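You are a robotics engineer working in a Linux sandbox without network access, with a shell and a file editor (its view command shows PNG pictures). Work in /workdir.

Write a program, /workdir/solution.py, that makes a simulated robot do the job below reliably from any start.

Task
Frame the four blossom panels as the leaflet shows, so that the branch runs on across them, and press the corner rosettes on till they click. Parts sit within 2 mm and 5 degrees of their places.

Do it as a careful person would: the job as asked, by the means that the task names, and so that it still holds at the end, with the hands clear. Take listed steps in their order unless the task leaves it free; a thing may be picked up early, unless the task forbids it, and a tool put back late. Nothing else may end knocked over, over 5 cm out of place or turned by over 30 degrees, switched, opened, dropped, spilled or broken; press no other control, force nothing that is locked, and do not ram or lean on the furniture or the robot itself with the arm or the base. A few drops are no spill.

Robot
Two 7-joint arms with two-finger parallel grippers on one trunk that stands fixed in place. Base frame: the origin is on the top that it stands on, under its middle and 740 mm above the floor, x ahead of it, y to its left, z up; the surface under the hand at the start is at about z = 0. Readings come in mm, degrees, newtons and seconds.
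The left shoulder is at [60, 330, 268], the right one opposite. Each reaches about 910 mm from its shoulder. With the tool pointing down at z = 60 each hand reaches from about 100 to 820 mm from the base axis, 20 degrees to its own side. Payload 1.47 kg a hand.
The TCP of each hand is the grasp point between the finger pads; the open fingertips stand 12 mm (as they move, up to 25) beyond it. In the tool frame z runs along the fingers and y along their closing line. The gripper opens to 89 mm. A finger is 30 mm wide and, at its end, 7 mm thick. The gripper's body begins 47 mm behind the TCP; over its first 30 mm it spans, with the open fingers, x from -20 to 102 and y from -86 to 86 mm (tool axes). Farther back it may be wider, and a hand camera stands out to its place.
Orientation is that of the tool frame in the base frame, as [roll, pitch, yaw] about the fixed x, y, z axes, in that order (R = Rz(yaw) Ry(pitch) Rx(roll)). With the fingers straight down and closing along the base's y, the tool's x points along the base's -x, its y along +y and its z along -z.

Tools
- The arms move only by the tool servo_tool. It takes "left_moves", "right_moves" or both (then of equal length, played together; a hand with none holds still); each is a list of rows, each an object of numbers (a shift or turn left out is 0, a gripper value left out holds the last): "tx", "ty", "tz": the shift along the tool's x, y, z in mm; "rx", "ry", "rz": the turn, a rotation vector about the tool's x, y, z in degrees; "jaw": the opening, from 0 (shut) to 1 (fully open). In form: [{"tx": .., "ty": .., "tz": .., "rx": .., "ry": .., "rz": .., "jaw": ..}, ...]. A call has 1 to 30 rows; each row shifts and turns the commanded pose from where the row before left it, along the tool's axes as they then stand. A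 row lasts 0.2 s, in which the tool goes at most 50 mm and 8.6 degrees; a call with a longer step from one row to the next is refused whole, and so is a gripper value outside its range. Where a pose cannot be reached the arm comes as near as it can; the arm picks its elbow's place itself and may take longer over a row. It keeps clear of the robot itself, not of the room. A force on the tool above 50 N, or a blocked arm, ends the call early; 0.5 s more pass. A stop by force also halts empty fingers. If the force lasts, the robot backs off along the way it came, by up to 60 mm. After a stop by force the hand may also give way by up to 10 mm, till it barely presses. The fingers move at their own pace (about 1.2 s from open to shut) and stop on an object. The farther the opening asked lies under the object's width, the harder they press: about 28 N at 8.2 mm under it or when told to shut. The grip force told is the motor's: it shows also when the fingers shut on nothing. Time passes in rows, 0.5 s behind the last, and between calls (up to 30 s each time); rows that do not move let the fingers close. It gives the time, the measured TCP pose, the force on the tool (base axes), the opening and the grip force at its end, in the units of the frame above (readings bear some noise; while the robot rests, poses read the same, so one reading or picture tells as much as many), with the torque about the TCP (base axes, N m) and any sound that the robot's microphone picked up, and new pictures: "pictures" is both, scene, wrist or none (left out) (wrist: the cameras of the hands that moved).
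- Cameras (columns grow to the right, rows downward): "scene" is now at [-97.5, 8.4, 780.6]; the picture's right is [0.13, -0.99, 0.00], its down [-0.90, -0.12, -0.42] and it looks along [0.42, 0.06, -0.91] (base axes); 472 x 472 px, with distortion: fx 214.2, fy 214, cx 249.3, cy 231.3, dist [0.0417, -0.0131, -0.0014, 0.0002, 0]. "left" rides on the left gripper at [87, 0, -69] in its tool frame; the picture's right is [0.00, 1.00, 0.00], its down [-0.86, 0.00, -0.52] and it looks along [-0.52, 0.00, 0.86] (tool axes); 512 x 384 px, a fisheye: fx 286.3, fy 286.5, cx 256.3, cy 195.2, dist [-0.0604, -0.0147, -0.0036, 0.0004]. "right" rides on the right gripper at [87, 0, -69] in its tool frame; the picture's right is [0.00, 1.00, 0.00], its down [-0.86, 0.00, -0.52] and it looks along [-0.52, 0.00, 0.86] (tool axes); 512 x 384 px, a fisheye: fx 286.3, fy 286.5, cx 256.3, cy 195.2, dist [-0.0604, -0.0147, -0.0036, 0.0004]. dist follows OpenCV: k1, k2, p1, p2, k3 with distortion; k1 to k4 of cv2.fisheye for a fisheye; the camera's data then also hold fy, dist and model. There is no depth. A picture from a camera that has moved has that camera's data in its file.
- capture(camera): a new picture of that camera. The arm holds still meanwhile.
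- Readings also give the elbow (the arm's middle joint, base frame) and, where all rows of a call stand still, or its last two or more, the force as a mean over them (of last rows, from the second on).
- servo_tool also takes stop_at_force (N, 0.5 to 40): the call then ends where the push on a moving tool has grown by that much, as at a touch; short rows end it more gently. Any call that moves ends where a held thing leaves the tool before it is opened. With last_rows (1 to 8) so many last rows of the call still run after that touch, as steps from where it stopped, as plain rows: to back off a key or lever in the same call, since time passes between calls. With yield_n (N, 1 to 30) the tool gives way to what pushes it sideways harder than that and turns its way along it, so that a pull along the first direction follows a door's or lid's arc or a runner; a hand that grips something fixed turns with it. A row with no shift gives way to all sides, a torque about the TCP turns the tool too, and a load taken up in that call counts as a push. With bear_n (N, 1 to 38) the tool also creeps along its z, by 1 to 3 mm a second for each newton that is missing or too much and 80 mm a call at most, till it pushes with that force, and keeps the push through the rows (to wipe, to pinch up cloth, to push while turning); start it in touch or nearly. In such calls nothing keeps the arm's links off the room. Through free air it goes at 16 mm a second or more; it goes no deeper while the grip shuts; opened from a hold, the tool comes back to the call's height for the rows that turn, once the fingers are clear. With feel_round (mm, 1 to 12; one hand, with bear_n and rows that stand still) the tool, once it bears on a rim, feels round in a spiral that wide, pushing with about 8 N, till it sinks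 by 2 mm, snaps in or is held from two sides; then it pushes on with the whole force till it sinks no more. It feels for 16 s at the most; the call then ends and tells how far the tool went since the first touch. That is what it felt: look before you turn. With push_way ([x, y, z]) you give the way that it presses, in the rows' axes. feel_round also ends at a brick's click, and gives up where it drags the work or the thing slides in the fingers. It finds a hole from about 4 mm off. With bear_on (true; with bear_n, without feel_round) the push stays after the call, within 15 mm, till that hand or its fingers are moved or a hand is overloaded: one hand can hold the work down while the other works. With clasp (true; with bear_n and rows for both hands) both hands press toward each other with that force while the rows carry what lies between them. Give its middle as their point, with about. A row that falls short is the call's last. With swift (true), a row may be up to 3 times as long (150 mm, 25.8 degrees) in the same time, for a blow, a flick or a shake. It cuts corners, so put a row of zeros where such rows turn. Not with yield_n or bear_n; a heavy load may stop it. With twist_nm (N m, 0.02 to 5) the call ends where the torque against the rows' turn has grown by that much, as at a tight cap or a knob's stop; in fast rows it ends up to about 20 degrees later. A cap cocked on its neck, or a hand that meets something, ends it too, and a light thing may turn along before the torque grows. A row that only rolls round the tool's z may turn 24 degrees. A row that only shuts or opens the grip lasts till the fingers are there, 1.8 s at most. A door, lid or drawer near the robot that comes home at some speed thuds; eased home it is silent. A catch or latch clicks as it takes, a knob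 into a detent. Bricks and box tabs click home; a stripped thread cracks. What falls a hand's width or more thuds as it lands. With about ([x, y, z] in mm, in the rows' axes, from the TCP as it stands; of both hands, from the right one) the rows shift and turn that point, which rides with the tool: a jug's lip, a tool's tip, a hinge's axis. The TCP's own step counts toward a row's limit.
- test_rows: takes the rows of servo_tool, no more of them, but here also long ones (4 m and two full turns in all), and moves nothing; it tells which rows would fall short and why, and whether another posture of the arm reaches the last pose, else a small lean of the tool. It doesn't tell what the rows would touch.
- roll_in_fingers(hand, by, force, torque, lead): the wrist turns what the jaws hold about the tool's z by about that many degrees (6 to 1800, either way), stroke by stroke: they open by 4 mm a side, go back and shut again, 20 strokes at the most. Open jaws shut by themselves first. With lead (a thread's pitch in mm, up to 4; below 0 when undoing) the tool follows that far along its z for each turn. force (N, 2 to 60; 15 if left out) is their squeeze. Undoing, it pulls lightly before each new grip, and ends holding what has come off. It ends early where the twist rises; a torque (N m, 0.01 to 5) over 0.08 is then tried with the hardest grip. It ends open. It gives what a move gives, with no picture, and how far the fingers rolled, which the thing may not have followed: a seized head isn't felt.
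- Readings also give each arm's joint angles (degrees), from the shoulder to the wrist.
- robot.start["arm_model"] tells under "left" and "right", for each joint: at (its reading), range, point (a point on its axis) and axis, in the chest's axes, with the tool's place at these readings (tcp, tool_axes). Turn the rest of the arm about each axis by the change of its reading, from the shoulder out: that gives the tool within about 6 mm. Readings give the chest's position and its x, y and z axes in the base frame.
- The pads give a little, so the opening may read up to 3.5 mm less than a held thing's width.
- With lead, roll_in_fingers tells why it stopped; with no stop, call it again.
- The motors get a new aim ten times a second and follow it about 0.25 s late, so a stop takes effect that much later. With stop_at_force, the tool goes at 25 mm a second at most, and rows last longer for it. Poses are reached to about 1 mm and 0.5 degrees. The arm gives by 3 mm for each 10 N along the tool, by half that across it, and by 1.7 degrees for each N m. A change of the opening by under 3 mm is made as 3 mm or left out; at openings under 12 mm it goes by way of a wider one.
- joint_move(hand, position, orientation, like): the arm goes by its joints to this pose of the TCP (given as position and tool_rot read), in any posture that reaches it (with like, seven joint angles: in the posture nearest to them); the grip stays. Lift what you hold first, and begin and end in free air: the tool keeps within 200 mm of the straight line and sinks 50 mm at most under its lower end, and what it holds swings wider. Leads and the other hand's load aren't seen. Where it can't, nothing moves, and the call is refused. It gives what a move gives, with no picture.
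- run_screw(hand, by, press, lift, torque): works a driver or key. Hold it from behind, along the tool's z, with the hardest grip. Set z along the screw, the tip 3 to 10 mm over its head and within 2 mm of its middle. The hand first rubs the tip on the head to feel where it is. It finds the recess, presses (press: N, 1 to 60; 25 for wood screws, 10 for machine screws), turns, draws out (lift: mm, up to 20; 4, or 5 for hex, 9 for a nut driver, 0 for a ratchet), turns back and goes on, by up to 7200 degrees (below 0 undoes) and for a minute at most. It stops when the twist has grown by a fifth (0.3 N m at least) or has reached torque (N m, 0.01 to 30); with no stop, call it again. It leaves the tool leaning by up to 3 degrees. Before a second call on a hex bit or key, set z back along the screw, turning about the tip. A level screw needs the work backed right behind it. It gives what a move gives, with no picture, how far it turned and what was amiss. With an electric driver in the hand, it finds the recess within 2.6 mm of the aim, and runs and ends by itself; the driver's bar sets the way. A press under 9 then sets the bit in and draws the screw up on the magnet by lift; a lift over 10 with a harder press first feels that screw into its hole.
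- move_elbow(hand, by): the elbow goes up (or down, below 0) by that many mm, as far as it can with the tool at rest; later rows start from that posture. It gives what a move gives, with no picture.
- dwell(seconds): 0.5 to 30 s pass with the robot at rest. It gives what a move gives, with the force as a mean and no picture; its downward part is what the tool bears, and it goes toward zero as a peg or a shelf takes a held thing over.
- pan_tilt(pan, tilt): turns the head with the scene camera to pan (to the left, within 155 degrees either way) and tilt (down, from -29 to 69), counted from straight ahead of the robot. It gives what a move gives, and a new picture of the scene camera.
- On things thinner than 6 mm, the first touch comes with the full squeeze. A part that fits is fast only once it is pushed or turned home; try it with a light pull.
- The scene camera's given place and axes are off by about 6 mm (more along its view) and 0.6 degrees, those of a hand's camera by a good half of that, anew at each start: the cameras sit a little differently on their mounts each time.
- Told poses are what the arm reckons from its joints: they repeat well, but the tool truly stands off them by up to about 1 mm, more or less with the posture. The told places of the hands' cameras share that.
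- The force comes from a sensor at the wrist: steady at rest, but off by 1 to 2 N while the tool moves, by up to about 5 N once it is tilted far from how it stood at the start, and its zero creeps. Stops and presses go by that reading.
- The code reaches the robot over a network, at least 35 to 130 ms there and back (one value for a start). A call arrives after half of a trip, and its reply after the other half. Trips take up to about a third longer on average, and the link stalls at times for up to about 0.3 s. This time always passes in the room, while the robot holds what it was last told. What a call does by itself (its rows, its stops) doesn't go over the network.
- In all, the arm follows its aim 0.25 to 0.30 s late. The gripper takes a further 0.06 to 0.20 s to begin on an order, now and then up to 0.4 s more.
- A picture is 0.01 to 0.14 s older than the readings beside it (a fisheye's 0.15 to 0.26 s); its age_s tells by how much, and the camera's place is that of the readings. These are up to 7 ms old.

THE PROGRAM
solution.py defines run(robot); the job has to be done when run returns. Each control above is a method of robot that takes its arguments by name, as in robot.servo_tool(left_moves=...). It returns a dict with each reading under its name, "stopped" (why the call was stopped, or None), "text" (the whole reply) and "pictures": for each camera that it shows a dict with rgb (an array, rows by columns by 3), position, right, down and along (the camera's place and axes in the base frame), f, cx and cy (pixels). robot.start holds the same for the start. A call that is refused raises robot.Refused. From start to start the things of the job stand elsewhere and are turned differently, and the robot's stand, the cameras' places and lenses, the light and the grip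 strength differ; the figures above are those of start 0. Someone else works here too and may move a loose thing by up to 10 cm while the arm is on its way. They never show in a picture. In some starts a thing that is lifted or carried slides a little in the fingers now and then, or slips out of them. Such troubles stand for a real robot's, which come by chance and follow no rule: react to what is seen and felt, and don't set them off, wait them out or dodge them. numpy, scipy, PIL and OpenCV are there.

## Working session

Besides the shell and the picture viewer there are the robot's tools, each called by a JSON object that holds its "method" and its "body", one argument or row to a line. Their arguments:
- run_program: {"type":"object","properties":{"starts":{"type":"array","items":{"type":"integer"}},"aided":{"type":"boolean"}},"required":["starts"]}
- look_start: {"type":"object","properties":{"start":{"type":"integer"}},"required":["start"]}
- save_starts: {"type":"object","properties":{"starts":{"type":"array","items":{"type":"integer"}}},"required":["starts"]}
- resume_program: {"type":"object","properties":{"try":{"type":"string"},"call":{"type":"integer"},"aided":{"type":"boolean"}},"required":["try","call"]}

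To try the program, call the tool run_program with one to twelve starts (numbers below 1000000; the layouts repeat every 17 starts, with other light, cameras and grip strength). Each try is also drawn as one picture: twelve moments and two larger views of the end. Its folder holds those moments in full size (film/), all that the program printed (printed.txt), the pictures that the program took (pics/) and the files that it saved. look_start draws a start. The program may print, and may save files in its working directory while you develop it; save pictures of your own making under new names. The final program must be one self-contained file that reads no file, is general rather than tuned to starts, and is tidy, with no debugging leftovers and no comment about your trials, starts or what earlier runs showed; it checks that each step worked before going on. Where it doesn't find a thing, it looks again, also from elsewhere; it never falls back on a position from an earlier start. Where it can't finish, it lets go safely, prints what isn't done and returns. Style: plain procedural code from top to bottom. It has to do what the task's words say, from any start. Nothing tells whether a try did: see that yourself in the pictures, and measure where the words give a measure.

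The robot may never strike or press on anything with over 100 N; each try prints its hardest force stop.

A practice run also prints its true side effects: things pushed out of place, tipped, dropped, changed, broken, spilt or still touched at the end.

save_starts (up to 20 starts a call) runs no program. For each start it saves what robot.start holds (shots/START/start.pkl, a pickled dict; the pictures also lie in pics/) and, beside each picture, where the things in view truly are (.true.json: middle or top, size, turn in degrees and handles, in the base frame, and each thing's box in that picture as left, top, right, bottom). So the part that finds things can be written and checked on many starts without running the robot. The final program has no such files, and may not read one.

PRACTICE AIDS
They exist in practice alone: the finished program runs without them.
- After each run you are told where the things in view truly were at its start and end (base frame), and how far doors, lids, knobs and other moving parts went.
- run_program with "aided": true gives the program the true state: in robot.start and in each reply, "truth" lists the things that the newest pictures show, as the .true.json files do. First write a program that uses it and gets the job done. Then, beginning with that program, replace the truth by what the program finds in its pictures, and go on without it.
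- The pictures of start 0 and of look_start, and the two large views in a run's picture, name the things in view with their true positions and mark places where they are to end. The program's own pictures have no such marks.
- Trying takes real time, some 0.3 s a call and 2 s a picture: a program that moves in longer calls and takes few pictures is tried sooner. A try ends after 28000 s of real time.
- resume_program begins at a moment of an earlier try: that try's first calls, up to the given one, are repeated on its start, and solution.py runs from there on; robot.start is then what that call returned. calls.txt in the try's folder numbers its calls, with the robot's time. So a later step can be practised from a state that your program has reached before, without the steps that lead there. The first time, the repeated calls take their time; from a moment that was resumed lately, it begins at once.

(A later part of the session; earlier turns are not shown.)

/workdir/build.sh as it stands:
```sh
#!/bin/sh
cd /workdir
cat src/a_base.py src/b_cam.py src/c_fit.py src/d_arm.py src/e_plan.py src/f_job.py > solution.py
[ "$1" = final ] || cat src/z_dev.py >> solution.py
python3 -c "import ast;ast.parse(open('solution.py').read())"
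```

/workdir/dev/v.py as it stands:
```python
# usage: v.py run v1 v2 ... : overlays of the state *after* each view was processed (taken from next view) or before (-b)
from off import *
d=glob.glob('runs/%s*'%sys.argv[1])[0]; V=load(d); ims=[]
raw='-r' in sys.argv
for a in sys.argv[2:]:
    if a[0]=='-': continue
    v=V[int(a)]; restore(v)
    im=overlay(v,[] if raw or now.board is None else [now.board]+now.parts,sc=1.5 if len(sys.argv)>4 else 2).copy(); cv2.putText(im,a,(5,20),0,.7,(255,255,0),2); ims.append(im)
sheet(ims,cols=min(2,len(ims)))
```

```bash
cd /workdir; cut -c1-170 runs/016_start105/log.txt | grep -v -E "name|lower 40|elbow" | head -120
```

```text
  118 v15 mounts 16 [[2.11, 2.74, -4.0, 0.19, -0.26, -0.35], [-0.47, -0.48, 0.5, 0.12, 0.12, -0.07]]
  118 v15 parts [('long', 341.0, 179.0, -0.0, -3), ('long', 297.0, 255.0, 0.0, 8), ('red', 425.0, -218.0, 1.0, 177), ('white', 476.0, -487.0, -0.0, -21), ('pink', 248.0, 
  118 v15 PLAN red [425.0, -218.0] ('direct', 0.6, 'left', 'gap', 61, 'shift', 18.0, 'pick', [647.0, -58.0, 31.0, 54.0, 0.0], 'put', [452.0, -47.0, 39.0, -56.0, 0.0])
  132 v16    fit red q0.85 [-0.8, -0.1, -0.2, 0.0, 0.0, 0.1]
  143 v17    fit red q1.00 [0.5, -0.3, -0.4, -0.0, 0.1, -0.1]
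  148 v18    fit red q1.00 [-0.2, 0.1, 0.1, -0.0, -0.3, -0.0]
  148 v18    fit board q1.00 [-0.1, 0.5, 0.3, -0.0, 0.1, -0.0]
  150 v19    fit red q0.81 [-0.2, -0.1, 0.3, 0.0, 0.2, 0.0]
  150 v19    fit board q1.00 [0.3, 0.2, 0.4, 0.0, 0.1, 0.0]
  151 v19   line_up [-0.26, -0.32, -0.3, 0.03, -0.09, 0.11]
  153 v19   lower 8.5 True [365.9, -2.8, 39.8] F [-0.3, 0.1, 0.9] 
  154 v20    fit red q0.81 [-0.0, 0.0, 0.1, 0.0, -0.0, 0.0]
  154 v20    fit board q1.00 [-0.1, -0.0, 0.3, 0.0, 0.1, 0.1]
  154 v20   off_seat red [0.6, 1.0] [-0.2, -0.5, 0.8, 0.1, -0.1, 0.1]
  157 v21    fit board q0.99 [-0.0, 0.1, 0.1, -0.0, 0.1, -0.0]
  157 v21    fit red q0.85 [0.1, -0.4, 0.4, 0.1, -0.2, -0.0]
  157 v21   off_seat red [0.4, 0.7] [0.1, -0.4, 0.4, 0.1, -0.2, -0.0]
  157 v21 DONE red
  157 v21 PLAN pink [248.0, -225.0] ('direct', 0.2, 'left', 'gap', 61, 'shift', 18.0, 'pick', [583.0, -70.0, 31.0, -83.0, 0.0], 'put', [401.0, -52.0, 39.0, -51.0, -0.0])
  165 v22    fit pink q1.00 [2.6, -0.2, 0.1, -0.0, 0.0, -0.4]
  176 v23    fit pink q1.00 [-0.2, -0.2, -0.3, 0.1, -0.1, 0.2]
  180 v24    fit pink q0.88 [-0.1, -0.1, -0.0, 0.0, 0.0, -0.0]
  180 v24    fit board q1.00 [0.2, 0.3, 0.3, -0.0, 0.2, 0.0]
  182 v25    fit pink q1.00 [-0.2, 0.0, 0.2, 0.0, 0.1, 0.0]
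  182 v25    fit board q1.00 [0.2, -0.1, 0.3, -0.0, 0.2, 0.0]
  184 v25   line_up [0.07, -0.25, -0.51, 0.22, 0.21, -0.06]
  186 v25   lower 8.5 True [305.9, 12.7, 38.8] F [-0.2, 0.2, 0.9] 
  187 v26    fit pink q1.00 [0.1, 0.0, 0.1, 0.1, -0.3, -0.0]
  187 v26    fit board q0.98 [-0.1, 0.0, 0.3, -0.0, 0.2, 0.0]
  187 v26   off_seat pink [0.2, 1.1] [-0.1, -0.2, 0.6, 0.2, -0.3, 0.0]
  190 v27    fit board q0.99 [-0.1, -0.2, 0.1, -0.1, 0.2, -0.0]
  190 v27    fit pink q1.00 [0.1, -0.2, 0.3, 0.3, -0.2, -0.1]
  190 v27   off_seat pink [0.3, 0.7] [0.1, -0.2, 0.3, 0.3, -0.2, -0.1]
  190 v27 DONE pink
  199 v27 PLAN white [476.0, -487.0] ('direct', 0.5, 'right', 'gap', 61, 'shift', 18.0, 'pick', [427.0, -21.0, 30.0, -0.0, -0.0], 'put', [368.0, 61.0, 39.0, 15.0, 0.0])
  209 v28    fit white q1.00 [0.6, 1.5, 0.9, 0.0, 0.0, 0.1]
  220 v29    fit white q1.00 [-0.2, 0.2, 0.4, 0.1, -0.1, -0.1]
  225 v30    fit white q1.00 [0.4, -0.1, 0.3, -0.0, 0.0, 0.1]
  225 v30    fit board q0.86 [-0.1, -0.4, 0.5, -0.0, 0.1, -0.1]
  228 v31    fit white q1.00 [0.1, -0.0, 0.4, -0.0, -0.2, -0.0]
  228 v31    fit board q0.81 [0.2, 0.2, 0.9, 0.0, 0.1, 0.0]
  229 v31   line_up [-0.18, -0.16, -0.14, -0.21, -0.1, 0.06]
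  230 v31   lower 8.5 True [237.0, -7.5, 39.5] F [-0.6, -1.4, 3.5] 
  231 v32    fit white q1.00 [-0.0, -0.0, 0.2, -0.0, 0.2, -0.0]
  231 v32    fit board q1.00 [0.1, -0.1, 0.7, 0.1, 0.1, 0.2]
  231 v32   off_seat white [0.6, 1.3] [0.5, 0.1, 1.0, -0.1, 0.2, -0.2]
  234 v33    fit board q0.97 [-0.2, -0.3, 0.5, 0.0, 0.0, -0.2]
  234 v33    fit white q1.00 [0.6, 0.1, 1.2, -0.0, -0.5, -0.0]
  234 v33   off_seat white [0.6, 1.8] [0.6, 0.1, 1.2, -0.0, -0.5, -0.0]
  234 v33 DONE white
  236 v33 PLAN blue [524.0, -331.0] ('direct', 0.8, 'right', 'gap', 61, 'shift', 18.0, 'pick', [479.0, 1.0, 30.0, -142.0, -0.0], 'put', [453.0, 38.0, 39.0, 38.0, -0.0])
  249 v34    fit blue q0.81 [-0.1, -0.3, 0.4, -0.0, 0.0, -0.3]
  257 v34 TROUBLE the fingers missed the panel
  318 v44 parts [('long', 341.0, 179.0, 0.0, -3), ('long', 296.0, 254.0, 1.0, 8), ('blue', 494.0, -421.0, 1.0, -142), ('short', 385.0, 463.0, 0.0, -17), ('short', 394.0, 
  327 v44 PLAN blue [494.0, -421.0] ('direct', 1.4, 'right', 'gap', 61, 'shift', 18.0, 'pick', [432.0, -14.0, 31.0, 51.0, 0.0], 'put', [481.0, 40.0, 39.0, -144.0, 0.0])
  335 v45    fit blue q0.81 [-0.1, 0.2, -0.2, -0.0, 0.1, -0.1]
  346 v46    fit blue q0.81 [0.0, -0.1, -0.1, 0.1, 0.1, 0.0]
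  352 v47    fit blue q0.81 [-0.3, 0.3, 1.2, -0.0, 1.0, -0.1]
  352 v47    fit board q0.98 [-0.0, 0.3, 0.3, 0.0, 0.0, 0.2]
  354 v48    fit blue q0.85 [-0.1, -0.2, -0.5, 0.0, -0.7, 0.1]
  354 v48    fit board q1.00 [0.1, 0.2, 0.4, -0.0, 0.0, 0.0]
  358 v48   line_up [-0.14, -0.12, -0.34, 0.3, -0.12, -0.07]
  359 v48   lower 8.5 True [426.3, -17.3, 39.1] F [0.1, -0.2, 1.4] 
  360 v49    fit blue q0.85 [0.1, 0.0, 0.2, 0.1, -0.2, 0.0]
  360 v49    fit board q1.00 [0.1, 0.1, 0.2, -0.0, 0.1, -0.0]
  360 v49   off_seat blue [0.4, 1.8] [-0.3, -0.1, 1.7, 0.2, -0.1, 0.3]
  363 v50    fit board q0.99 [-0.5, -0.5, 0.4, -0.0, -0.0, -0.1]
  363 v50    fit blue q0.85 [-0.3, -0.7, 1.3, 0.1, 0.7, 0.0]
  363 v50   off_seat blue [0.8, 2.1] [-0.3, -0.7, 1.3, 0.1, 0.7, 0.0]
  363 v50 DONE blue
  365 v50 PLAN long [341.0, 179.0] ('direct', 0.3, 'right', 'gap', 39, 'shift', 50.0, 'pick', [605.0, 57.0, 36.0, -60.0, 0.0], 'put', [370.0, 36.0, 49.0, -50.0, -0.0])
  372 v51    fit long q1.00 [-0.1, 0.4, -0.3, -0.0, -0.2, -0.1]
  382 v52    fit long q0.98 [-0.2, 0.3, 0.1, -0.1, 0.4, -0.1]
  386 v53    fit long q1.00 [0.9, -1.4, -9.5, 0.1, -4.7, 0.7]
  386 v53    fit board q0.88 [0.8, 0.5, 0.2, -0.0, -0.0, -0.1]
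  388 v54    fit long q1.00 [0.4, -0.2, -0.6, 0.0, -0.3, 0.1]
  388 v54    fit board q0.78 [-0.3, -0.5, 0.3, -0.0, -0.1, 0.1]
  389 v54   line_up [0.31, -0.17, -0.3, 0.09, 0.14, 0.05]
  392 v54   lower 18.5 False [361.9, -110.4, 66.8] F [0.2, -0.3, 0.1] 
  395 v54   lower 12.1 False [361.6, -111.3, 56.0] F [-1.1, 0.2, 2.3] 
  396 v55    fit long q0.84 [0.0, 0.0, 0.6, 0.0, 0.0, -0.0]
  396 v55    fit board q0.65 [-0.2, 0.5, 0.5, 0.0, -0.0, -0.3]
  396 v55   off_seat long [2.5, 2.2] [0.7, -1.3, 2.1, 0.1, 0.0, 0.5]
  398 v56    fit long q1.00 [0.0, -0.0, -1.0, 0.0, -0.0, 0.0]
  398 v56    fit board q0.71 [-0.1, -0.1, 0.3, -0.0, -0.1, 0.2]
  402 v56   line_up [-0.25, -0.24, -0.41, 0.19, 0.03, 0.25]
  406 v56   lower 18.5 False [361.3, -110.3, 67.5] F [0.2, -0.3, -0.2] 
  409 v56   lower 12.7 False [361.2, -111.0, 55.8] F [-0.9, -1.0, 3.0] 
  410 v57    fit long q0.87 [0.1, 0.1, 0.5, 0.0, -0.4, 0.0]
  410 v57    fit board q0.67 [-0.1, 0.3, 0.6, 0.0, -0.0, -0.2]
  410 v57   off_seat long [2.7, 2.6] [0.7, -1.2, 1.1, 0.2, -0.6, 0.6]
  412 v58    fit long q0.98 [-0.0, -0.1, -0.7, 0.0, 0.3, 0.0]
  412 v58    fit board q0.68 [-0.0, -0.7, 0.2, -0.0, -0.1, 0.2]
  416 v58   line_up [0.44, 0.06, 0.44, 0.15, 0.08, 0.33]
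  419 v58   lower 18.5 False [361.3, -110.8, 68.2] F [-3.2, 1.1, 1.5] 
  422 v58   lower 13.9 False [361.6, -111.6, 56.7] F [-2.7, -0.8, 6.1] 
  423 v59    fit long q0.86 [-0.0, 0.1, 1.1, 0.0, -0.1, -0.0]
  423 v59    fit board q0.63 [-0.0, 0.5, 0.5, 0.0, -0.0, -0.3]
  423 v59   off_seat long [2.9, 3.4] [1.0, -1.4, 3.0, 0.1, 0.1, 0.6]
  425 v60    fit long q0.96 [-0.0, -0.1, -0.9, 0.0, 0.1, 0.0]
  425 v60    fit board q0.73 [0.3, -0.7, 0.3, -0.0, -0.1, 0.2]
  427 v60   line_up [0.22, 0.17, 0.41, 0.1, -0.1, -0.13]
  430 v60   lower 18.5 False [360.5, -110.9, 68.0] F [2.9, -0.8, 0.6] 
  434 v60   lower 13.8 True [360.6, -111.5, 57.1] F [3.0, -0.8, 0.2] 
  434 v61    fit long q0.85 [-0.1, 0.1, 1.2, 0.0, 0.3, -0.0]
  434 v61    fit board q0.54 [-0.4, -0.5, 0.3, -0.0, -0.0, -0.1]
  434 v61   off_seat long [0.5, 4.1] [0.0, -0.3, 3.4, 0.2, 0.3, 0.1]
  437 v62    fit board q0.92 [0.2, -0.1, 0.3, 0.0, -0.1, -0.0]
  437 v62    fit long q0.98 [-0.8, 1.0, 0.1, -0.0, -0.2, -0.4]
  437 v62   off_seat long [2.0, 0.7] [-0.8, 1.0, 0.1, -0.0, -0.2, -0.4]
  437 v62 TROUBLE the long does not lie in its seat
  492 v72 parts [('long', 297.0, 255.0, 0.0, 8), ('long', 307.0, -98.0, 0.0, -16), ('short', 385.0, 463.0, 0.0, -18), ('short', 394.0, 349.0, 0.0, 8), ('rosette', 408.0, 
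  492 v72 PLAN long [297.0, 255.0] ('direct', 0.2, 'left', 'gap', 39, 'shift', 50.0, 'pick', [295.0, -13.0, 36.0, 21.0, 0.0], 'put', [435.0, -38.0, 49.0, 24.0, -0.0])
  512 v73    fit long q1.00 [-0.3, 0.3, -0.1, -0.1, 0.0, -0.0]
  523 v74    fit long q1.00 [0.3, 0.3, 0.3, 0.0, 0.1, 0.1]
  528 v75    fit long q1.00 [-0.0, -0.0, 0.3, -0.0, 0.2, -0.1]
  528 v75    fit board q0.09 [-0.4, -0.1, 0.0, -0.0, 0.0, 0.2]
  528 v75 TROUBLE the board is not where it was
  536 v75   lower 29.0 True [378.1, 154.1, 36.0] F [0.7, -0.4, 0.9] 
  593 v85 parts [('long', 335.0, 179.0, 0.0, -30), ('long', 309.0, -100.0, 0.0, -15), ('short', 385.0, 463.0, -0.0, -18), ('short', 394.0, 349.0, 0.0, 8), ('rosette', 600
```

```bash
cd /workdir && cut -c1-170 runs/016_start102/log.txt | grep -v -E "name|lower 40|elbow" | head -150
```

```text
  123 v15 mounts 16 [[1.22, -4.52, -0.22, -0.44, -0.12, -0.32], [3.83, 2.57, -4.55, -0.09, -0.33, 0.02]]
  123 v15 parts [('long', 300.0, 279.0, 1.0, -3), ('long', 273.0, 360.0, 1.0, -4), ('red', 459.0, 55.0, -0.0, 86), ('white', 507.0, -243.0, 1.0, 25), ('pink', 293.0, -148
  123 v15 PLAN red [459.0, 55.0] ('direct', 0.5, 'left', 'gap', 61, 'shift', 18.0, 'pick', [494.0, -36.0, 30.0, 122.0, -0.0], 'put', [337.0, -57.0, 39.0, 54.0, 0.0])
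  134 v16    fit red q0.94 [-1.7, 1.7, 0.5, -0.0, 0.0, -0.0]
  146 v17    fit red q0.91 [0.0, 0.2, -0.2, 0.0, 0.4, -0.1]
  150 v18    fit red q0.85 [0.1, 0.0, 0.1, -0.1, -0.1, 0.1]
  150 v18    fit board q0.95 [0.5, -0.9, -0.3, -0.0, -0.0, 0.3]
  153 v19    fit red q0.91 [0.2, 0.1, 0.5, 0.0, -0.3, -0.1]
  153 v19    fit board q0.78 [-0.1, 0.4, -0.2, -0.1, -0.1, -0.0]
  154 v19   line_up [0.05, -0.04, -0.9, -0.11, 0.03, -0.14]
  156 v19   lower 8.5 True [244.4, 47.7, 39.2] F [0.6, 0.2, 0.5] 
  157 v20    fit red q0.88 [0.0, 0.0, 0.1, 0.0, -0.0, -0.0]
  157 v20    fit board q0.84 [-0.1, 0.2, -0.1, -0.1, -0.1, 0.0]
  157 v20   off_seat red [0.3, 0.9] [-0.2, -0.1, 0.8, -0.1, -0.1, -0.2]
  160 v21    fit board q0.92 [0.1, -0.4, -0.4, -0.0, -0.1, -0.1]
  160 v21    fit red q0.92 [-0.1, -0.2, 0.6, -0.1, 0.0, -0.0]
  160 v21   off_seat red [0.3, 0.7] [-0.1, -0.2, 0.6, -0.1, 0.0, -0.0]
  160 v21 DONE red
  160 v21 PLAN pink [293.0, -148.0] ('direct', 0.3, 'left', 'gap', 61, 'shift', 18.0, 'pick', [521.0, -66.0, 30.0, 55.0, 0.0], 'put', [290.0, -49.0, 38.0, 47.0, 0.0])
  166 v22    fit pink q0.94 [0.2, 0.6, 0.4, -0.0, -0.0, -0.0]
  177 v23    fit pink q0.91 [-0.4, 0.3, -0.1, -0.0, 0.3, -0.0]
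  182 v24    fit pink q0.90 [0.4, -0.0, -0.0, 0.0, -0.0, -0.1]
  182 v24    fit board q0.95 [0.4, 0.1, 0.2, -0.1, 0.0, -0.1]
  184 v25    fit pink q0.91 [0.1, 0.1, 0.4, 0.0, -0.3, 0.0]
  184 v25    fit board q0.98 [-0.4, 0.3, 0.3, -0.1, -0.0, -0.0]
  186 v25   line_up [-0.34, -0.25, -0.48, -0.17, -0.09, -0.1]
  188 v25   lower 8.5 True [248.1, 109.7, 38.8] F [0.4, 0.4, 0.7] 
  189 v26    fit pink q0.91 [-0.0, 0.0, 0.2, -0.0, 0.1, 0.0]
  189 v26    fit board q0.92 [-0.0, 0.0, 0.1, -0.0, -0.0, -0.0]
  189 v26   off_seat pink [0.2, 0.6] [0.1, 0.1, 0.5, -0.2, 0.0, 0.0]
  192 v27    fit board q0.97 [0.4, -0.2, 0.0, -0.0, 0.0, 0.1]
  192 v27    fit pink q0.96 [0.0, 0.2, 0.3, -0.0, 0.0, 0.0]
  192 v27   off_seat pink [0.2, 0.3] [0.0, 0.2, 0.3, -0.0, 0.0, 0.0]
  192 v27 DONE pink
  202 v27 PLAN blue [486.0, -409.0] ('direct', 0.9, 'right', 'gap', 61, 'shift', 18.0, 'pick', [440.0, -8.0, 31.0, -112.0, -0.0], 'put', [364.0, 60.0, 39.0, -63.0, 0.0])
  213 v28    fit blue q0.81 [0.8, -0.5, 0.4, 0.0, 0.0, -0.2]
  225 v29    fit blue q0.77 [0.3, -0.9, -0.8, 0.0, 0.5, -0.0]
  230 v30    fit blue q0.81 [0.5, -0.2, 0.2, 0.0, -0.4, 0.0]
  230 v30    fit board q0.97 [-0.7, 1.3, 0.7, -0.1, 0.2, -0.1]
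  233 v31    fit blue q0.85 [0.2, 0.2, 0.9, 0.0, -0.4, -0.1]
  233 v31    fit board q0.89 [0.0, 0.5, 0.3, -0.0, 0.0, -0.4]
  237 v31   line_up [0.53, -0.07, 0.3, -0.22, -0.12, 0.24]
  239 v31   lower 8.5 True [242.4, -12.9, 40.0] F [-0.3, -0.6, 0.7] 
  240 v32    fit blue q0.81 [0.0, 0.0, 0.2, 0.1, 0.0, -0.0]
  240 v32    fit board q0.89 [0.3, -0.4, 0.2, -0.1, 0.0, 0.1]
  240 v32   off_seat blue [0.7, 2.3] [0.6, 0.1, 1.9, -0.2, -0.2, 0.1]
  241 v33    fit blue q0.81 [0.0, 0.0, -0.1, 0.0, -0.1, 0.0]
  241 v33    fit board q0.79 [-0.1, 0.1, 0.3, -0.0, 0.0, -0.0]
  246 v33   line_up [0.26, 0.55, 0.12, 0.28, -0.01, 0.08]
  247 v33   lower 8.5 True [242.4, -12.8, 40.1] F [-0.2, -0.6, 0.7] 
  248 v34    fit blue q0.81 [-0.1, 0.0, 0.1, 0.1, 0.1, -0.0]
  248 v34    fit board q0.94 [0.2, -0.0, 0.2, -0.1, 0.0, -0.1]
  248 v34   off_seat blue [0.7, 2.1] [0.6, 0.2, 1.9, -0.3, -0.1, 0.2]
  250 v35    fit blue q0.81 [0.0, 0.0, -0.1, 0.1, -0.2, -0.0]
  250 v35    fit board q0.85 [-0.3, 0.2, 0.4, -0.0, 0.0, 0.2]
  251 v35   line_up [0.04, 0.46, -0.28, -0.17, 0.18, 0.06]
  253 v35   lower 8.5 True [243.3, -12.9, 40.1] F [-0.4, -0.6, 1.0] 
  254 v36    fit blue q0.81 [0.1, 0.0, 0.2, 0.1, -0.0, 0.0]
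  254 v36    fit board q0.94 [0.2, -0.1, 0.3, -0.1, 0.0, -0.1]
  254 v36   off_seat blue [1.4, 2.2] [1.4, 0.2, 2.0, -0.0, -0.2, 0.2]
  255 v37    fit blue q0.81 [-0.0, -0.0, -0.1, 0.1, -0.2, -0.0]
  255 v37    fit board q0.86 [-0.0, 0.2, 0.3, -0.0, 0.0, -0.0]
  259 v37   line_up [0.37, -0.03, -0.75, 0.03, -0.31, 0.3]
  261 v37   lower 8.5 True [242.5, -13.2, 39.8] F [0.1, -0.8, 1.3] 
  262 v38    fit blue q0.81 [-0.1, 0.0, 0.2, 0.0, 0.1, -0.0]
  262 v38    fit board q0.94 [0.3, -0.1, 0.2, -0.0, 0.0, 0.0]
  262 v38   off_seat blue [0.5, 2.5] [0.4, 0.0, 2.0, 0.2, -0.3, 0.2]
  263 v39    fit blue q0.81 [0.1, 0.0, -0.2, 0.1, -0.1, 0.0]
  263 v39    fit board q0.85 [-0.2, -0.5, 0.1, -0.0, 0.0, -0.1]
  268 v39   line_up [0.34, -0.76, 0.95, -0.37, -0.32, -0.25]
  270 v39   lower 8.5 True [242.4, -13.2, 39.9] F [-0.4, -0.2, 1.4] 
  270 v40    fit blue q0.81 [-0.1, 0.0, 0.1, 0.0, 0.1, -0.0]
  270 v40    fit board q0.94 [0.0, 0.4, 0.1, -0.0, 0.1, -0.1]
  270 v40   off_seat blue [1.1, 2.3] [0.5, -0.7, 2.0, -0.1, -0.2, 0.3]
  272 v41    fit blue q0.81 [0.1, -0.0, -0.1, 0.0, -0.1, 0.0]
  272 v41    fit board q0.85 [0.3, -0.4, 0.4, -0.0, 0.0, 0.1]
  273 v41   line_up [-0.01, 0.24, 0.13, -0.15, -0.25, 0.02]
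  275 v41   lower 8.5 True [241.7, -12.9, 41.0] F [0.5, -1.5, -1.3] 
  276 v42    fit blue q0.81 [-0.1, 0.0, 0.2, 0.1, -0.0, 0.0]
  276 v42    fit board q0.81 [-0.3, -0.3, 0.5, -0.0, -0.0, 0.2]
  276 v42   off_seat blue [0.3, 3.6] [0.3, 0.1, 3.1, -0.2, -0.4, 0.1]
  278 v43    fit blue q0.81 [0.1, -0.0, -0.1, 0.0, -0.1, -0.0]
  278 v43    fit board q0.85 [0.0, 0.3, 0.2, -0.0, 0.0, -0.2]
  279 v43   line_up [0.37, -0.17, 0.83, -0.08, 0.1, 0.1]
  281 v43   lower 8.5 True [241.6, -12.8, 39.9] F [0.1, -0.3, 0.7] 
  281 v44    fit blue q0.81 [-0.1, 0.0, 0.2, 0.0, 0.1, 0.0]
  281 v44    fit board q0.94 [0.2, -0.1, 0.2, -0.0, 0.1, -0.1]
  281 v44   off_seat blue [0.6, 2.1] [0.5, 0.1, 1.9, 0.0, -0.1, 0.2]
  283 v45    fit blue q0.81 [0.1, 0.0, -0.1, 0.0, -0.1, 0.0]
  283 v45    fit board q0.82 [-0.1, -0.1, 0.3, -0.0, 0.0, 0.2]
  284 v45   line_up [-0.51, 0.24, -0.07, 0.11, -0.24, 0.06]
  286 v45   lower 8.5 True [242.5, -12.8, 39.7] F [-0.7, -0.5, 1.4] 
  287 v46    fit blue q0.81 [-0.0, 0.0, 0.2, 0.0, 0.1, 0.0]
  287 v46    fit board q0.94 [-0.1, 0.1, 0.3, -0.0, 0.0, -0.2]
  287 v46   off_seat blue [1.7, 2.0] [1.5, 0.1, 1.8, 0.1, -0.1, 0.3]
  289 v47    fit blue q0.81 [0.0, -0.0, -0.0, 0.1, -0.2, 0.0]
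  289 v47    fit board q0.80 [-0.2, -0.1, 0.4, -0.0, -0.0, 0.2]
  290 v47   line_up [-0.06, 0.3, 0.15, 0.23, -0.26, 0.15]
  291 v47   lower 8.5 True [239.4, -11.6, 42.7] F [-0.3, -0.7, 1.8] 
  292 v48    fit blue q0.81 [0.0, 0.0, 0.1, 0.0, 0.0, -0.0]
  292 v48    fit board q0.74 [0.5, 0.1, 0.3, -0.0, 0.0, 0.2]
  292 v48   off_seat blue [2.3, 5.0] [-2.3, 0.5, 4.7, 0.3, -0.1, -0.1]
  294 v49    fit blue q0.81 [0.0, -0.0, -0.2, 0.0, 0.0, -0.0]
  294 v49    fit board q0.75 [-0.2, -0.2, 0.2, -0.0, 0.0, -0.2]
  295 v49   line_up [-0.21, -0.33, -0.28, 0.29, -0.21, 0.13]
  297 v49   lower 8.5 True [241.7, -12.9, 39.9] F [0.0, -0.5, 1.0] 
  297 v50    fit blue q0.81 [-0.1, -0.0, 0.1, 0.1, 0.1, 0.0]
  297 v50    fit board q0.94 [0.3, 0.3, 0.3, -0.0, 0.1, -0.1]
  297 v50   off_seat blue [0.7, 2.5] [0.6, 0.0, 2.2, 0.0, -0.3, 0.3]
  299 v50 TROUBLE the panel will not go in
  308 v50   lower 29.0 True [321.5, -154.2, 31.0] F [-0.8, -0.5, 0.9] 
  333 v54   no travel right [436.0, -82.0, 330.0, 90.0, -28.0, -0.0]
  369 v60 parts [('long', 301.0, 278.0, 0.0, -3), ('long', 273.0, 360.0, 1.0, -4), ('white', 507.0, -244.0, 1.0, 25), ('blue', 339.0, -155.0, 1.0, 0), ('short', 339.0, 55
  369 v60 PLAN blue [339.0, -155.0] ('direct', 0.1, 'left', 'gap', 61, 'shift', 18.0, 'pick', [551.0, -62.0, 30.0, 62.0, 0.0], 'put', [389.0, -62.0, 39.0, 59.0, 0.0])
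  391 v61    fit blue q0.84 [-0.5, 0.7, 0.1, 0.0, 0.0, 0.1]
  403 v62    fit blue q0.84 [0.0, 0.4, -0.1, 0.0, 0.3, 0.1]
  406 v63    fit blue q0.84 [0.2, -0.2, -0.2, 0.0, 0.4, -0.1]
  406 v63    fit board q0.97 [0.1, -0.9, -0.2, -0.0, -0.1, -0.0]
  408 v64    fit blue q0.84 [0.3, 0.2, 0.7, 0.0, -0.6, 0.1]
  408 v64    fit board q0.94 [-0.5, 0.3, -0.2, -0.0, 0.0, -0.2]
  410 v64   line_up [0.37, -0.07, -0.26, -0.08, -0.23, 0.15]
  412 v64   lower 8.5 True [239.8, -14.3, 39.0] F [-0.3, 0.3, 1.0] 
  412 v65    fit blue q0.84 [-0.1, 0.0, -0.1, -0.0, 0.1, 0.0]
  412 v65    fit board q0.92 [0.1, 0.1, -0.2, -0.0, 0.0, 0.1]
  412 v65   off_seat blue [0.6, 1.0] [0.3, -0.3, 1.0, 0.0, 0.0, 0.2]
  416 v66    fit board q0.93 [0.2, -0.3, -0.2, -0.0, -0.2, 0.2]
  416 v66    fit blue q0.88 [-0.3, -0.2, 0.5, 0.3, -0.0, 0.0]
  416 v66   off_seat blue [0.3, 0.6] [-0.3, -0.2, 0.5, 0.3, -0.0, 0.0]
  416 v66 DONE blue
  425 v66 PLAN white [507.0, -244.0] ('direct', 0.6, 'right', 'gap', 61, 'shift', 18.0, 'pick', [438.0, 10.0, 31.0, 14.0, -0.0], 'put', [537.0, 69.0, 38.0, -72.0, 0.0])
  438 v67    fit white q1.00 [1.0, -0.6, 0.6, 0.0, -0.0, -0.2]
  449 v68    fit white q1.00 [-0.3, -0.9, -0.9, 0.1, 0.3, -0.1]
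  454 v69    fit white q0.95 [0.1, 0.1, 0.2, 0.0, -0.1, 0.1]
  454 v69    fit board q0.91 [0.2, 0.9, 0.1, 0.0, 0.1, -0.4]
  457 v70    fit white q1.00 [0.3, -0.1, 0.9, 0.0, -0.6, -0.1]
  457 v70    fit board q0.95 [0.5, 0.6, 0.0, -0.0, 0.0, 0.1]
  458 v70   line_up [-0.13, 0.19, -0.57, 0.1, 0.16, -0.12]
  460 v70   lower 8.5 True [253.2, 172.1, 40.1] F [-0.1, -0.9, 1.0] 
  460 v71    fit white q1.00 [-0.0, 0.0, 0.1, 0.0, 0.2, -0.0]
  460 v71    fit board q0.90 [-0.0, 0.2, 0.0, -0.0, 0.1, -0.0]
  460 v71   off_seat white [0.4, 1.6] [0.1, 0.3, 1.5, 0.2, 0.0, -0.1]
  464 v72    fit board q0.94 [-1.0, -0.6, -0.1, 0.0, 0.1, 0.0]
  464 v72    fit white q1.00 [0.1, 0.0, 1.4, 0.3, -0.4, -0.2]
  464 v72   off_seat white [0.3, 1.9] [0.1, 0.0, 1.4, 0.3, -0.4, -0.2]
  464 v72 DONE white
  464 v72 PLAN long [301.0, 278.0] ('direct', 0.7, 'right', 'gap', 39, 'shift', 50.0, 'pick', [640.0, 73.0, 36.0, 104.0, -0.0], 'put', [479.0, 76.0, 48.0, 11.0, -0.0])
  473 v73    fit long q1.00 [0.7, 0.9, -0.4, -0.1, 0.1, -0.2]
  484 v74    fit long q1.00 [-0.4, 0.7, -1.3, -0.0, 0.2, -0.1]
  489 v75    fit long q0.97 [-0.2, 0.1, -0.2, -0.0, 0.3, 0.0]
  489 v75    fit board q0.73 [-0.1, 0.2, -0.3, -0.1, -0.0, 0.1]
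```

```bash
cd /workdir && cut -c1-170 runs/016_start102/log.txt | grep -v -E "name|lower 40|elbow" | tail -n +150
```

```text
  489 v75    fit board q0.73 [-0.1, 0.2, -0.3, -0.1, -0.0, 0.1]
  491 v76    fit long q1.00 [0.0, 0.2, 0.9, -0.0, -0.1, 0.1]
  491 v76    fit board q0.78 [-0.0, 0.1, -0.2, -0.1, -0.0, -0.0]
  495 v76   line_up [-0.05, -0.55, 0.53, -0.02, 0.01, -0.31]
  498 v76   lower 18.5 False [179.3, 133.4, 60.3] F [2.7, 0.1, 0.8] 
  501 v76   lower 6.8 False [178.7, 133.5, 54.2] F [4.3, -0.6, 1.7] 
  502 v77    fit long q1.00 [0.0, 0.2, 0.4, -0.0, 0.1, 0.1]
  502 v77    fit board q0.78 [-0.3, -0.2, -0.0, -0.1, 0.0, -0.1]
  502 v77   off_seat long [1.2, 7.9] [0.6, 0.7, 6.9, 0.2, 0.4, 0.2]
  506 v78    fit board q0.90 [0.2, -0.9, 0.1, -0.1, -0.0, 0.1]
  506 v78    fit long q1.00 [-0.0, 1.1, 0.1, -0.0, -0.0, 0.2]
  506 v78   off_seat long [1.5, 0.2] [-0.0, 1.1, 0.1, -0.0, -0.0, 0.2]
  515 v78   lower 26.0 True [177.8, 134.6, 55.6] F [0.0, 0.0, 1.0] 
  516 v78   press (np.float64(31.02023739178385), '')
  516 v78 DONE long
  516 v78   no travel right [270.0, -70.0, 330.0, 0.0, 0.0, -0.0]
  516 v78   no travel right [260.0, -40.0, 330.0, 0.0, 0.0, -0.0]
  516 v78   no travel right [260.0, -15.0, 330.0, 0.0, 0.0, -0.0]
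  516 v78   no travel right [260.0, 0.0, 330.0, 0.0, 0.0, -0.0]
  516 v78   no travel right [260.0, 20.0, 330.0, 0.0, 0.0, -0.0]
  516 v78   no travel right [270.0, -70.0, 330.0, 0.0, 0.0, -0.0]
  516 v78   no travel right [260.0, -40.0, 330.0, 0.0, 0.0, -0.0]
  516 v78   no travel right [260.0, -15.0, 330.0, 0.0, 0.0, -0.0]
  516 v78   no travel right [260.0, 0.0, 330.0, 0.0, 0.0, -0.0]
  516 v78   no travel right [260.0, 20.0, 330.0, 0.0, 0.0, -0.0]
  516 v78 PLAN long [273.0, 360.0] ('direct', 1.3, 'left', 'gap', 39, 'shift', 64.0, 'pick', [278.0, 5.0, 37.0, -9.0, -0.0], 'put', [432.0, -48.0, 48.0, -45.0, -0.0])
  527 v79    fit long q1.00 [0.0, -0.1, -0.1, -0.1, -0.0, 0.1]
  550 v80    fit long q0.80 [0.9, 0.9, -8.0, 0.0, -6.7, -0.4]
  554 v81    fit long q0.33 [0.6, 1.0, -9.7, 0.0, -4.2, -0.3]
  554 v81    fit long q0.59 [0.0, -0.1, 1.1, 0.0, 0.3, 0.1]
  554 v81    fit board q1.00 [0.7, -0.1, 0.3, -0.0, 0.1, 0.2]
  557 v82    fit long q0.41 [0.6, 1.1, -10.5, 0.0, -4.4, -0.4]
  557 v82    fit long q0.45 [0.6, 1.1, -10.5, 0.0, -4.4, -0.4]
  557 v82 TROUBLE the long does not sit in the fingers as it should
  566 v82   lower 29.0 True [409.6, -48.1, 37.0] F [-0.5, 0.2, 2.2] 
  625 v92 parts [('long', 411.0, 19.0, -0.0, -90), ('short', 339.0, 559.0, 0.0, -82), ('short', 350.0, 408.0, -0.0, 0), ('rosette', 331.0, -227.0, 0.0, -74), ('rosette', 
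  625 v92 PLAN long [411.0, 19.0] ('direct', 0.0, 'right', 'gap', 39, 'shift', 50.0, 'pick', [531.0, 49.0, 36.0, 42.0, -0.0], 'put', [541.0, 57.0, 49.0, 30.0, -0.0])
  645 v93    fit long q1.00 [-0.2, -0.1, 0.6, -0.0, -0.0, -0.2]
  656 v94    fit long q1.00 [0.5, 0.7, -1.9, -0.0, 0.2, -0.2]
  658 v95    fit long q1.00 [-1.0, 0.2, -2.7, -0.0, 3.2, 0.1]
  658 v95    fit board q0.24 [-0.4, 1.6, 0.3, 0.0, 0.0, 0.1]
  658 v95 TROUBLE the board is not where it was
  669 v95   lower 29.0 True [408.8, 72.8, 37.0] F [0.3, 0.0, 0.6] 
  728 v105 parts [('long', 409.0, 21.0, -0.0, -90), ('short', 338.0, 558.0, 0.0, -82), ('short', 351.0, 407.0, -0.0, 0), ('rosette', 331.0, -226.0, 1.0, -98), ('rosette',
  728 v105 PLAN long [409.0, 21.0] ('direct', 0.5, 'left', 'gap', 39, 'shift', 50.0, 'pick', [500.0, -46.0, 36.0, -44.0, 0.0], 'put', [361.0, -35.0, 49.0, 122.0, -0.0])
  748 v106    fit long q0.98 [0.4, -0.8, 0.4, -0.1, 0.1, 0.1]
  758 v107    fit long q1.00 [0.3, 0.1, -1.5, -0.0, -0.0, 0.1]
  766 v108    fit long q1.00 [0.2, 0.1, -0.9, 0.0, -0.7, -0.1]
  766 v108    fit board q0.09 [0.3, 0.8, -0.1, 0.0, 0.0, -0.0]
  766 v108 TROUBLE the board is not where it was
  779 v108   lower 29.0 False [445.2, 110.5, 35.9] F [-0.3, 1.2, 3.1] 
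  831 v117   no travel right [436.0, -82.0, 330.0, 90.0, -28.0, -0.0]
  834 v118 parts [('long', 445.0, 161.0, 0.0, -90), ('short', 338.0, 559.0, 0.0, -82), ('short', 350.0, 408.0, 0.0, 0), ('rosette', 331.0, -225.0, -0.0, -88), ('rosette',
  844 v118 PLAN long [445.0, 161.0] ('direct', 1.5, 'left', 'gap', 39, 'shift', 50.0, 'pick', [443.0, -30.0, 37.0, -60.0, -0.0], 'put', [422.0, -47.0, 49.0, -47.0, 0.0])
  857 v119    fit long q0.97 [0.6, 0.2, 0.0, -0.1, 0.1, 0.1]
  867 v120    fit long q1.00 [0.1, 0.2, -0.9, -0.0, 0.1, 0.0]
  871 v121    fit long q0.49 [0.8, 1.4, -9.1, -0.1, -4.0, -0.6]
  871 v121    fit long q0.49 [0.8, 1.4, -9.1, -0.1, -4.0, -0.6]
  871 v121 TROUBLE the long does not sit in the fingers as it should
  879 v121   lower 29.0 True [409.9, -30.8, 36.2] F [0.3, 0.0, 0.5] 
  938 v131 parts [('long', 412.0, 20.0, -0.0, -90), ('short', 339.0, 558.0, 0.0, -82), ('short', 351.0, 408.0, -0.0, 0), ('rosette', 332.0, -227.0, 0.0, -70), ('rosette',
  938 v131 PLAN long [412.0, 20.0] ('direct', 1.1, 'right', 'gap', 39, 'shift', 80.0, 'pick', [556.0, 51.0, 36.0, 39.0, -0.0], 'put', [567.0, 58.0, 49.0, 28.0, -0.0])
  957 v132    fit long q1.00 [-0.1, -0.3, 0.2, -0.0, 0.1, -0.0]
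  968 v133    fit long q0.95 [2.8, 0.9, -1.9, 0.0, 0.5, 0.0]
  971 v134    fit long q0.87 [-0.2, 0.1, 1.0, -0.0, -0.1, 0.0]
  971 v134    fit board q0.33 [-0.6, 0.1, 0.2, 0.0, 0.0, 0.2]
  971 v134 TROUBLE the board is not where it was
  979 v134   lower 29.0 True [409.6, 103.6, 36.0] F [0.0, -0.6, 0.5] 
  993 v134 END cpu 48 {'panel': 4, 'long': 1, 'short': 0, 'rosette': 0}
```

```bash
cd /workdir && cut -c1-170 runs/016_start105/log.txt | grep -v -E "name|lower 40|elbow" | tail -n +121 | grep -v line_up | head -50
```

```text
  593 v85 PLAN long [335.0, 179.0] ('direct', 0.2, 'right', 'gap', 39, 'shift', 50.0, 'pick', [582.0, 67.0, 37.0, 83.0, -0.0], 'put', [518.0, 49.0, 48.0, -63.0, -0.0])
  616 v86    fit long q1.00 [0.2, -0.0, -0.3, -0.0, 0.1, 0.2]
  627 v87    fit long q1.00 [0.3, -0.0, -1.3, -0.0, 0.3, 0.0]
  634 v88    fit long q0.95 [0.1, -0.1, 1.5, 0.0, -0.6, -0.1]
  634 v88    fit board q0.09 [0.2, 0.0, 0.1, 0.0, -0.0, 0.3]
  634 v88 TROUBLE the board is not where it was
  642 v88   lower 29.0 True [378.5, 154.8, 35.2] F [0.0, -0.9, 1.9] 
  701 v98 parts [('long', 335.0, 180.0, -0.0, -30), ('long', 307.0, -99.0, -0.0, -14), ('short', 385.0, 463.0, 0.0, -17), ('short', 394.0, 349.0, 0.0, 8), ('rosette', 600
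  701 v98 PLAN long [307.0, -99.0] None
  701 v98 PLAN long [335.0, 180.0] ('direct', 0.7, 'left', 'gap', 39, 'shift', 50.0, 'pick', [364.0, -29.0, 36.0, -2.0, 0.0], 'put', [463.0, -64.0, 49.0, -130.0, -0.0])
  721 v99    fit long q1.00 [-0.6, 0.7, -0.4, 0.0, -0.0, -0.1]
  732 v100    fit long q1.00 [0.4, 0.2, 0.2, -0.0, 0.2, 0.1]
  738 v101    fit long q1.00 [-0.1, -0.1, -0.4, 0.0, -0.6, 0.0]
  738 v101    fit board q0.94 [1.1, -0.3, 0.2, -0.0, 0.1, -0.5]
  740 v102    fit long q1.00 [-0.1, -0.1, 1.0, 0.0, 0.1, -0.0]
  740 v102    fit board q0.97 [-0.9, 0.8, 0.5, 0.0, 0.1, 0.4]
  744 v102   lower 18.5 True [260.9, -86.9, 66.9] F [0.6, -0.3, 1.1] 
  745 v103    fit long q1.00 [-0.0, -0.0, 0.7, 0.0, 0.3, -0.0]
  745 v103    fit board q1.00 [0.2, -0.1, 0.6, 0.0, 0.1, -0.1]
  745 v103   off_seat long [0.5, 19.7] [-0.5, 0.2, 19.5, -0.0, -0.1, 0.1]
  747 v104    fit long q1.00 [0.0, -0.1, 0.2, 0.0, 0.1, 0.0]
  747 v104    fit board q1.00 [-0.0, 0.2, 0.4, -0.0, 0.1, 0.2]
  752 v104   lower 18.5 True [260.8, -86.6, 66.9] F [0.4, 0.2, 1.2] 
  753 v105    fit long q1.00 [-0.0, 0.0, 0.1, 0.0, 0.1, -0.0]
  753 v105    fit board q1.00 [-0.2, 0.0, 0.6, 0.0, 0.1, -0.1]
  753 v105   off_seat long [0.5, 20.3] [-0.5, 0.1, 19.9, 0.0, 0.1, 0.0]
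  755 v106    fit long q1.00 [-0.0, -0.1, 0.3, 0.0, 0.1, 0.0]
  755 v106    fit board q1.00 [0.3, -0.1, 0.4, 0.0, 0.1, 0.1]
  759 v106   lower 18.5 True [260.4, -87.1, 67.0] F [0.3, -0.2, 1.0] 
  760 v107    fit long q1.00 [-0.0, 0.1, -0.3, 0.0, -0.2, -0.0]
  760 v107    fit board q1.00 [-0.3, -0.2, 0.6, 0.0, 0.1, 0.0]
  760 v107   off_seat long [0.5, 20.2] [0.1, 0.5, 20.1, 0.2, 0.0, 0.0]
  762 v108    fit long q1.00 [0.0, -0.1, 0.4, 0.0, 0.3, 0.0]
  762 v108    fit board q1.00 [-0.1, -0.0, 0.4, 0.0, 0.1, -0.1]
  768 v108   lower 18.5 True [260.7, -86.8, 66.9] F [0.1, 0.5, 0.6] 
  769 v109    fit long q1.00 [-0.0, 0.1, -0.2, 0.0, -0.1, -0.0]
  769 v109    fit board q1.00 [-0.2, -0.0, 0.6, 0.0, 0.1, -0.1]
  769 v109   off_seat long [1.0, 20.5] [-1.0, 0.1, 20.1, -0.0, 0.2, 0.2]
  770 v110    fit long q1.00 [0.0, -0.0, 0.2, 0.0, 0.1, 0.0]
  770 v110    fit board q1.00 [0.1, 0.7, 0.4, 0.0, 0.1, 0.3]
  778 v110   lower 18.5 True [260.7, -85.7, 67.0] F [0.2, -0.7, 1.2] 
  778 v111    fit long q1.00 [-0.0, -0.0, 0.3, 0.0, 0.1, 0.0]
  778 v111    fit board q1.00 [-0.1, -0.4, 0.6, -0.0, 0.1, -0.2]
  778 v111   off_seat long [1.2, 21.7] [-0.3, -0.9, 20.6, 0.3, 0.4, 0.1]
  780 v112    fit long q1.00 [0.0, 0.0, -0.1, 0.0, -0.1, -0.0]
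  780 v112    fit board q1.00 [0.1, 0.5, 0.4, -0.0, 0.1, 0.0]
  785 v112   lower 18.5 True [260.7, -86.5, 66.9] F [0.3, 0.1, 0.8] 
  786 v113    fit long q0.97 [-0.0, 0.1, -0.3, 0.0, -0.1, -0.0]
  786 v113    fit board q1.00 [-0.1, -0.4, 0.6, 0.0, 0.1, -0.2]
  786 v113   off_seat long [0.8, 20.3] [-0.8, 0.2, 20.2, 0.2, -0.0, 0.2]
```

```bash
cd /workdir && ./build.sh final && python3 dev/v.py 016_start102 80 81 82 83 95 108
```

```text
(no output)
```

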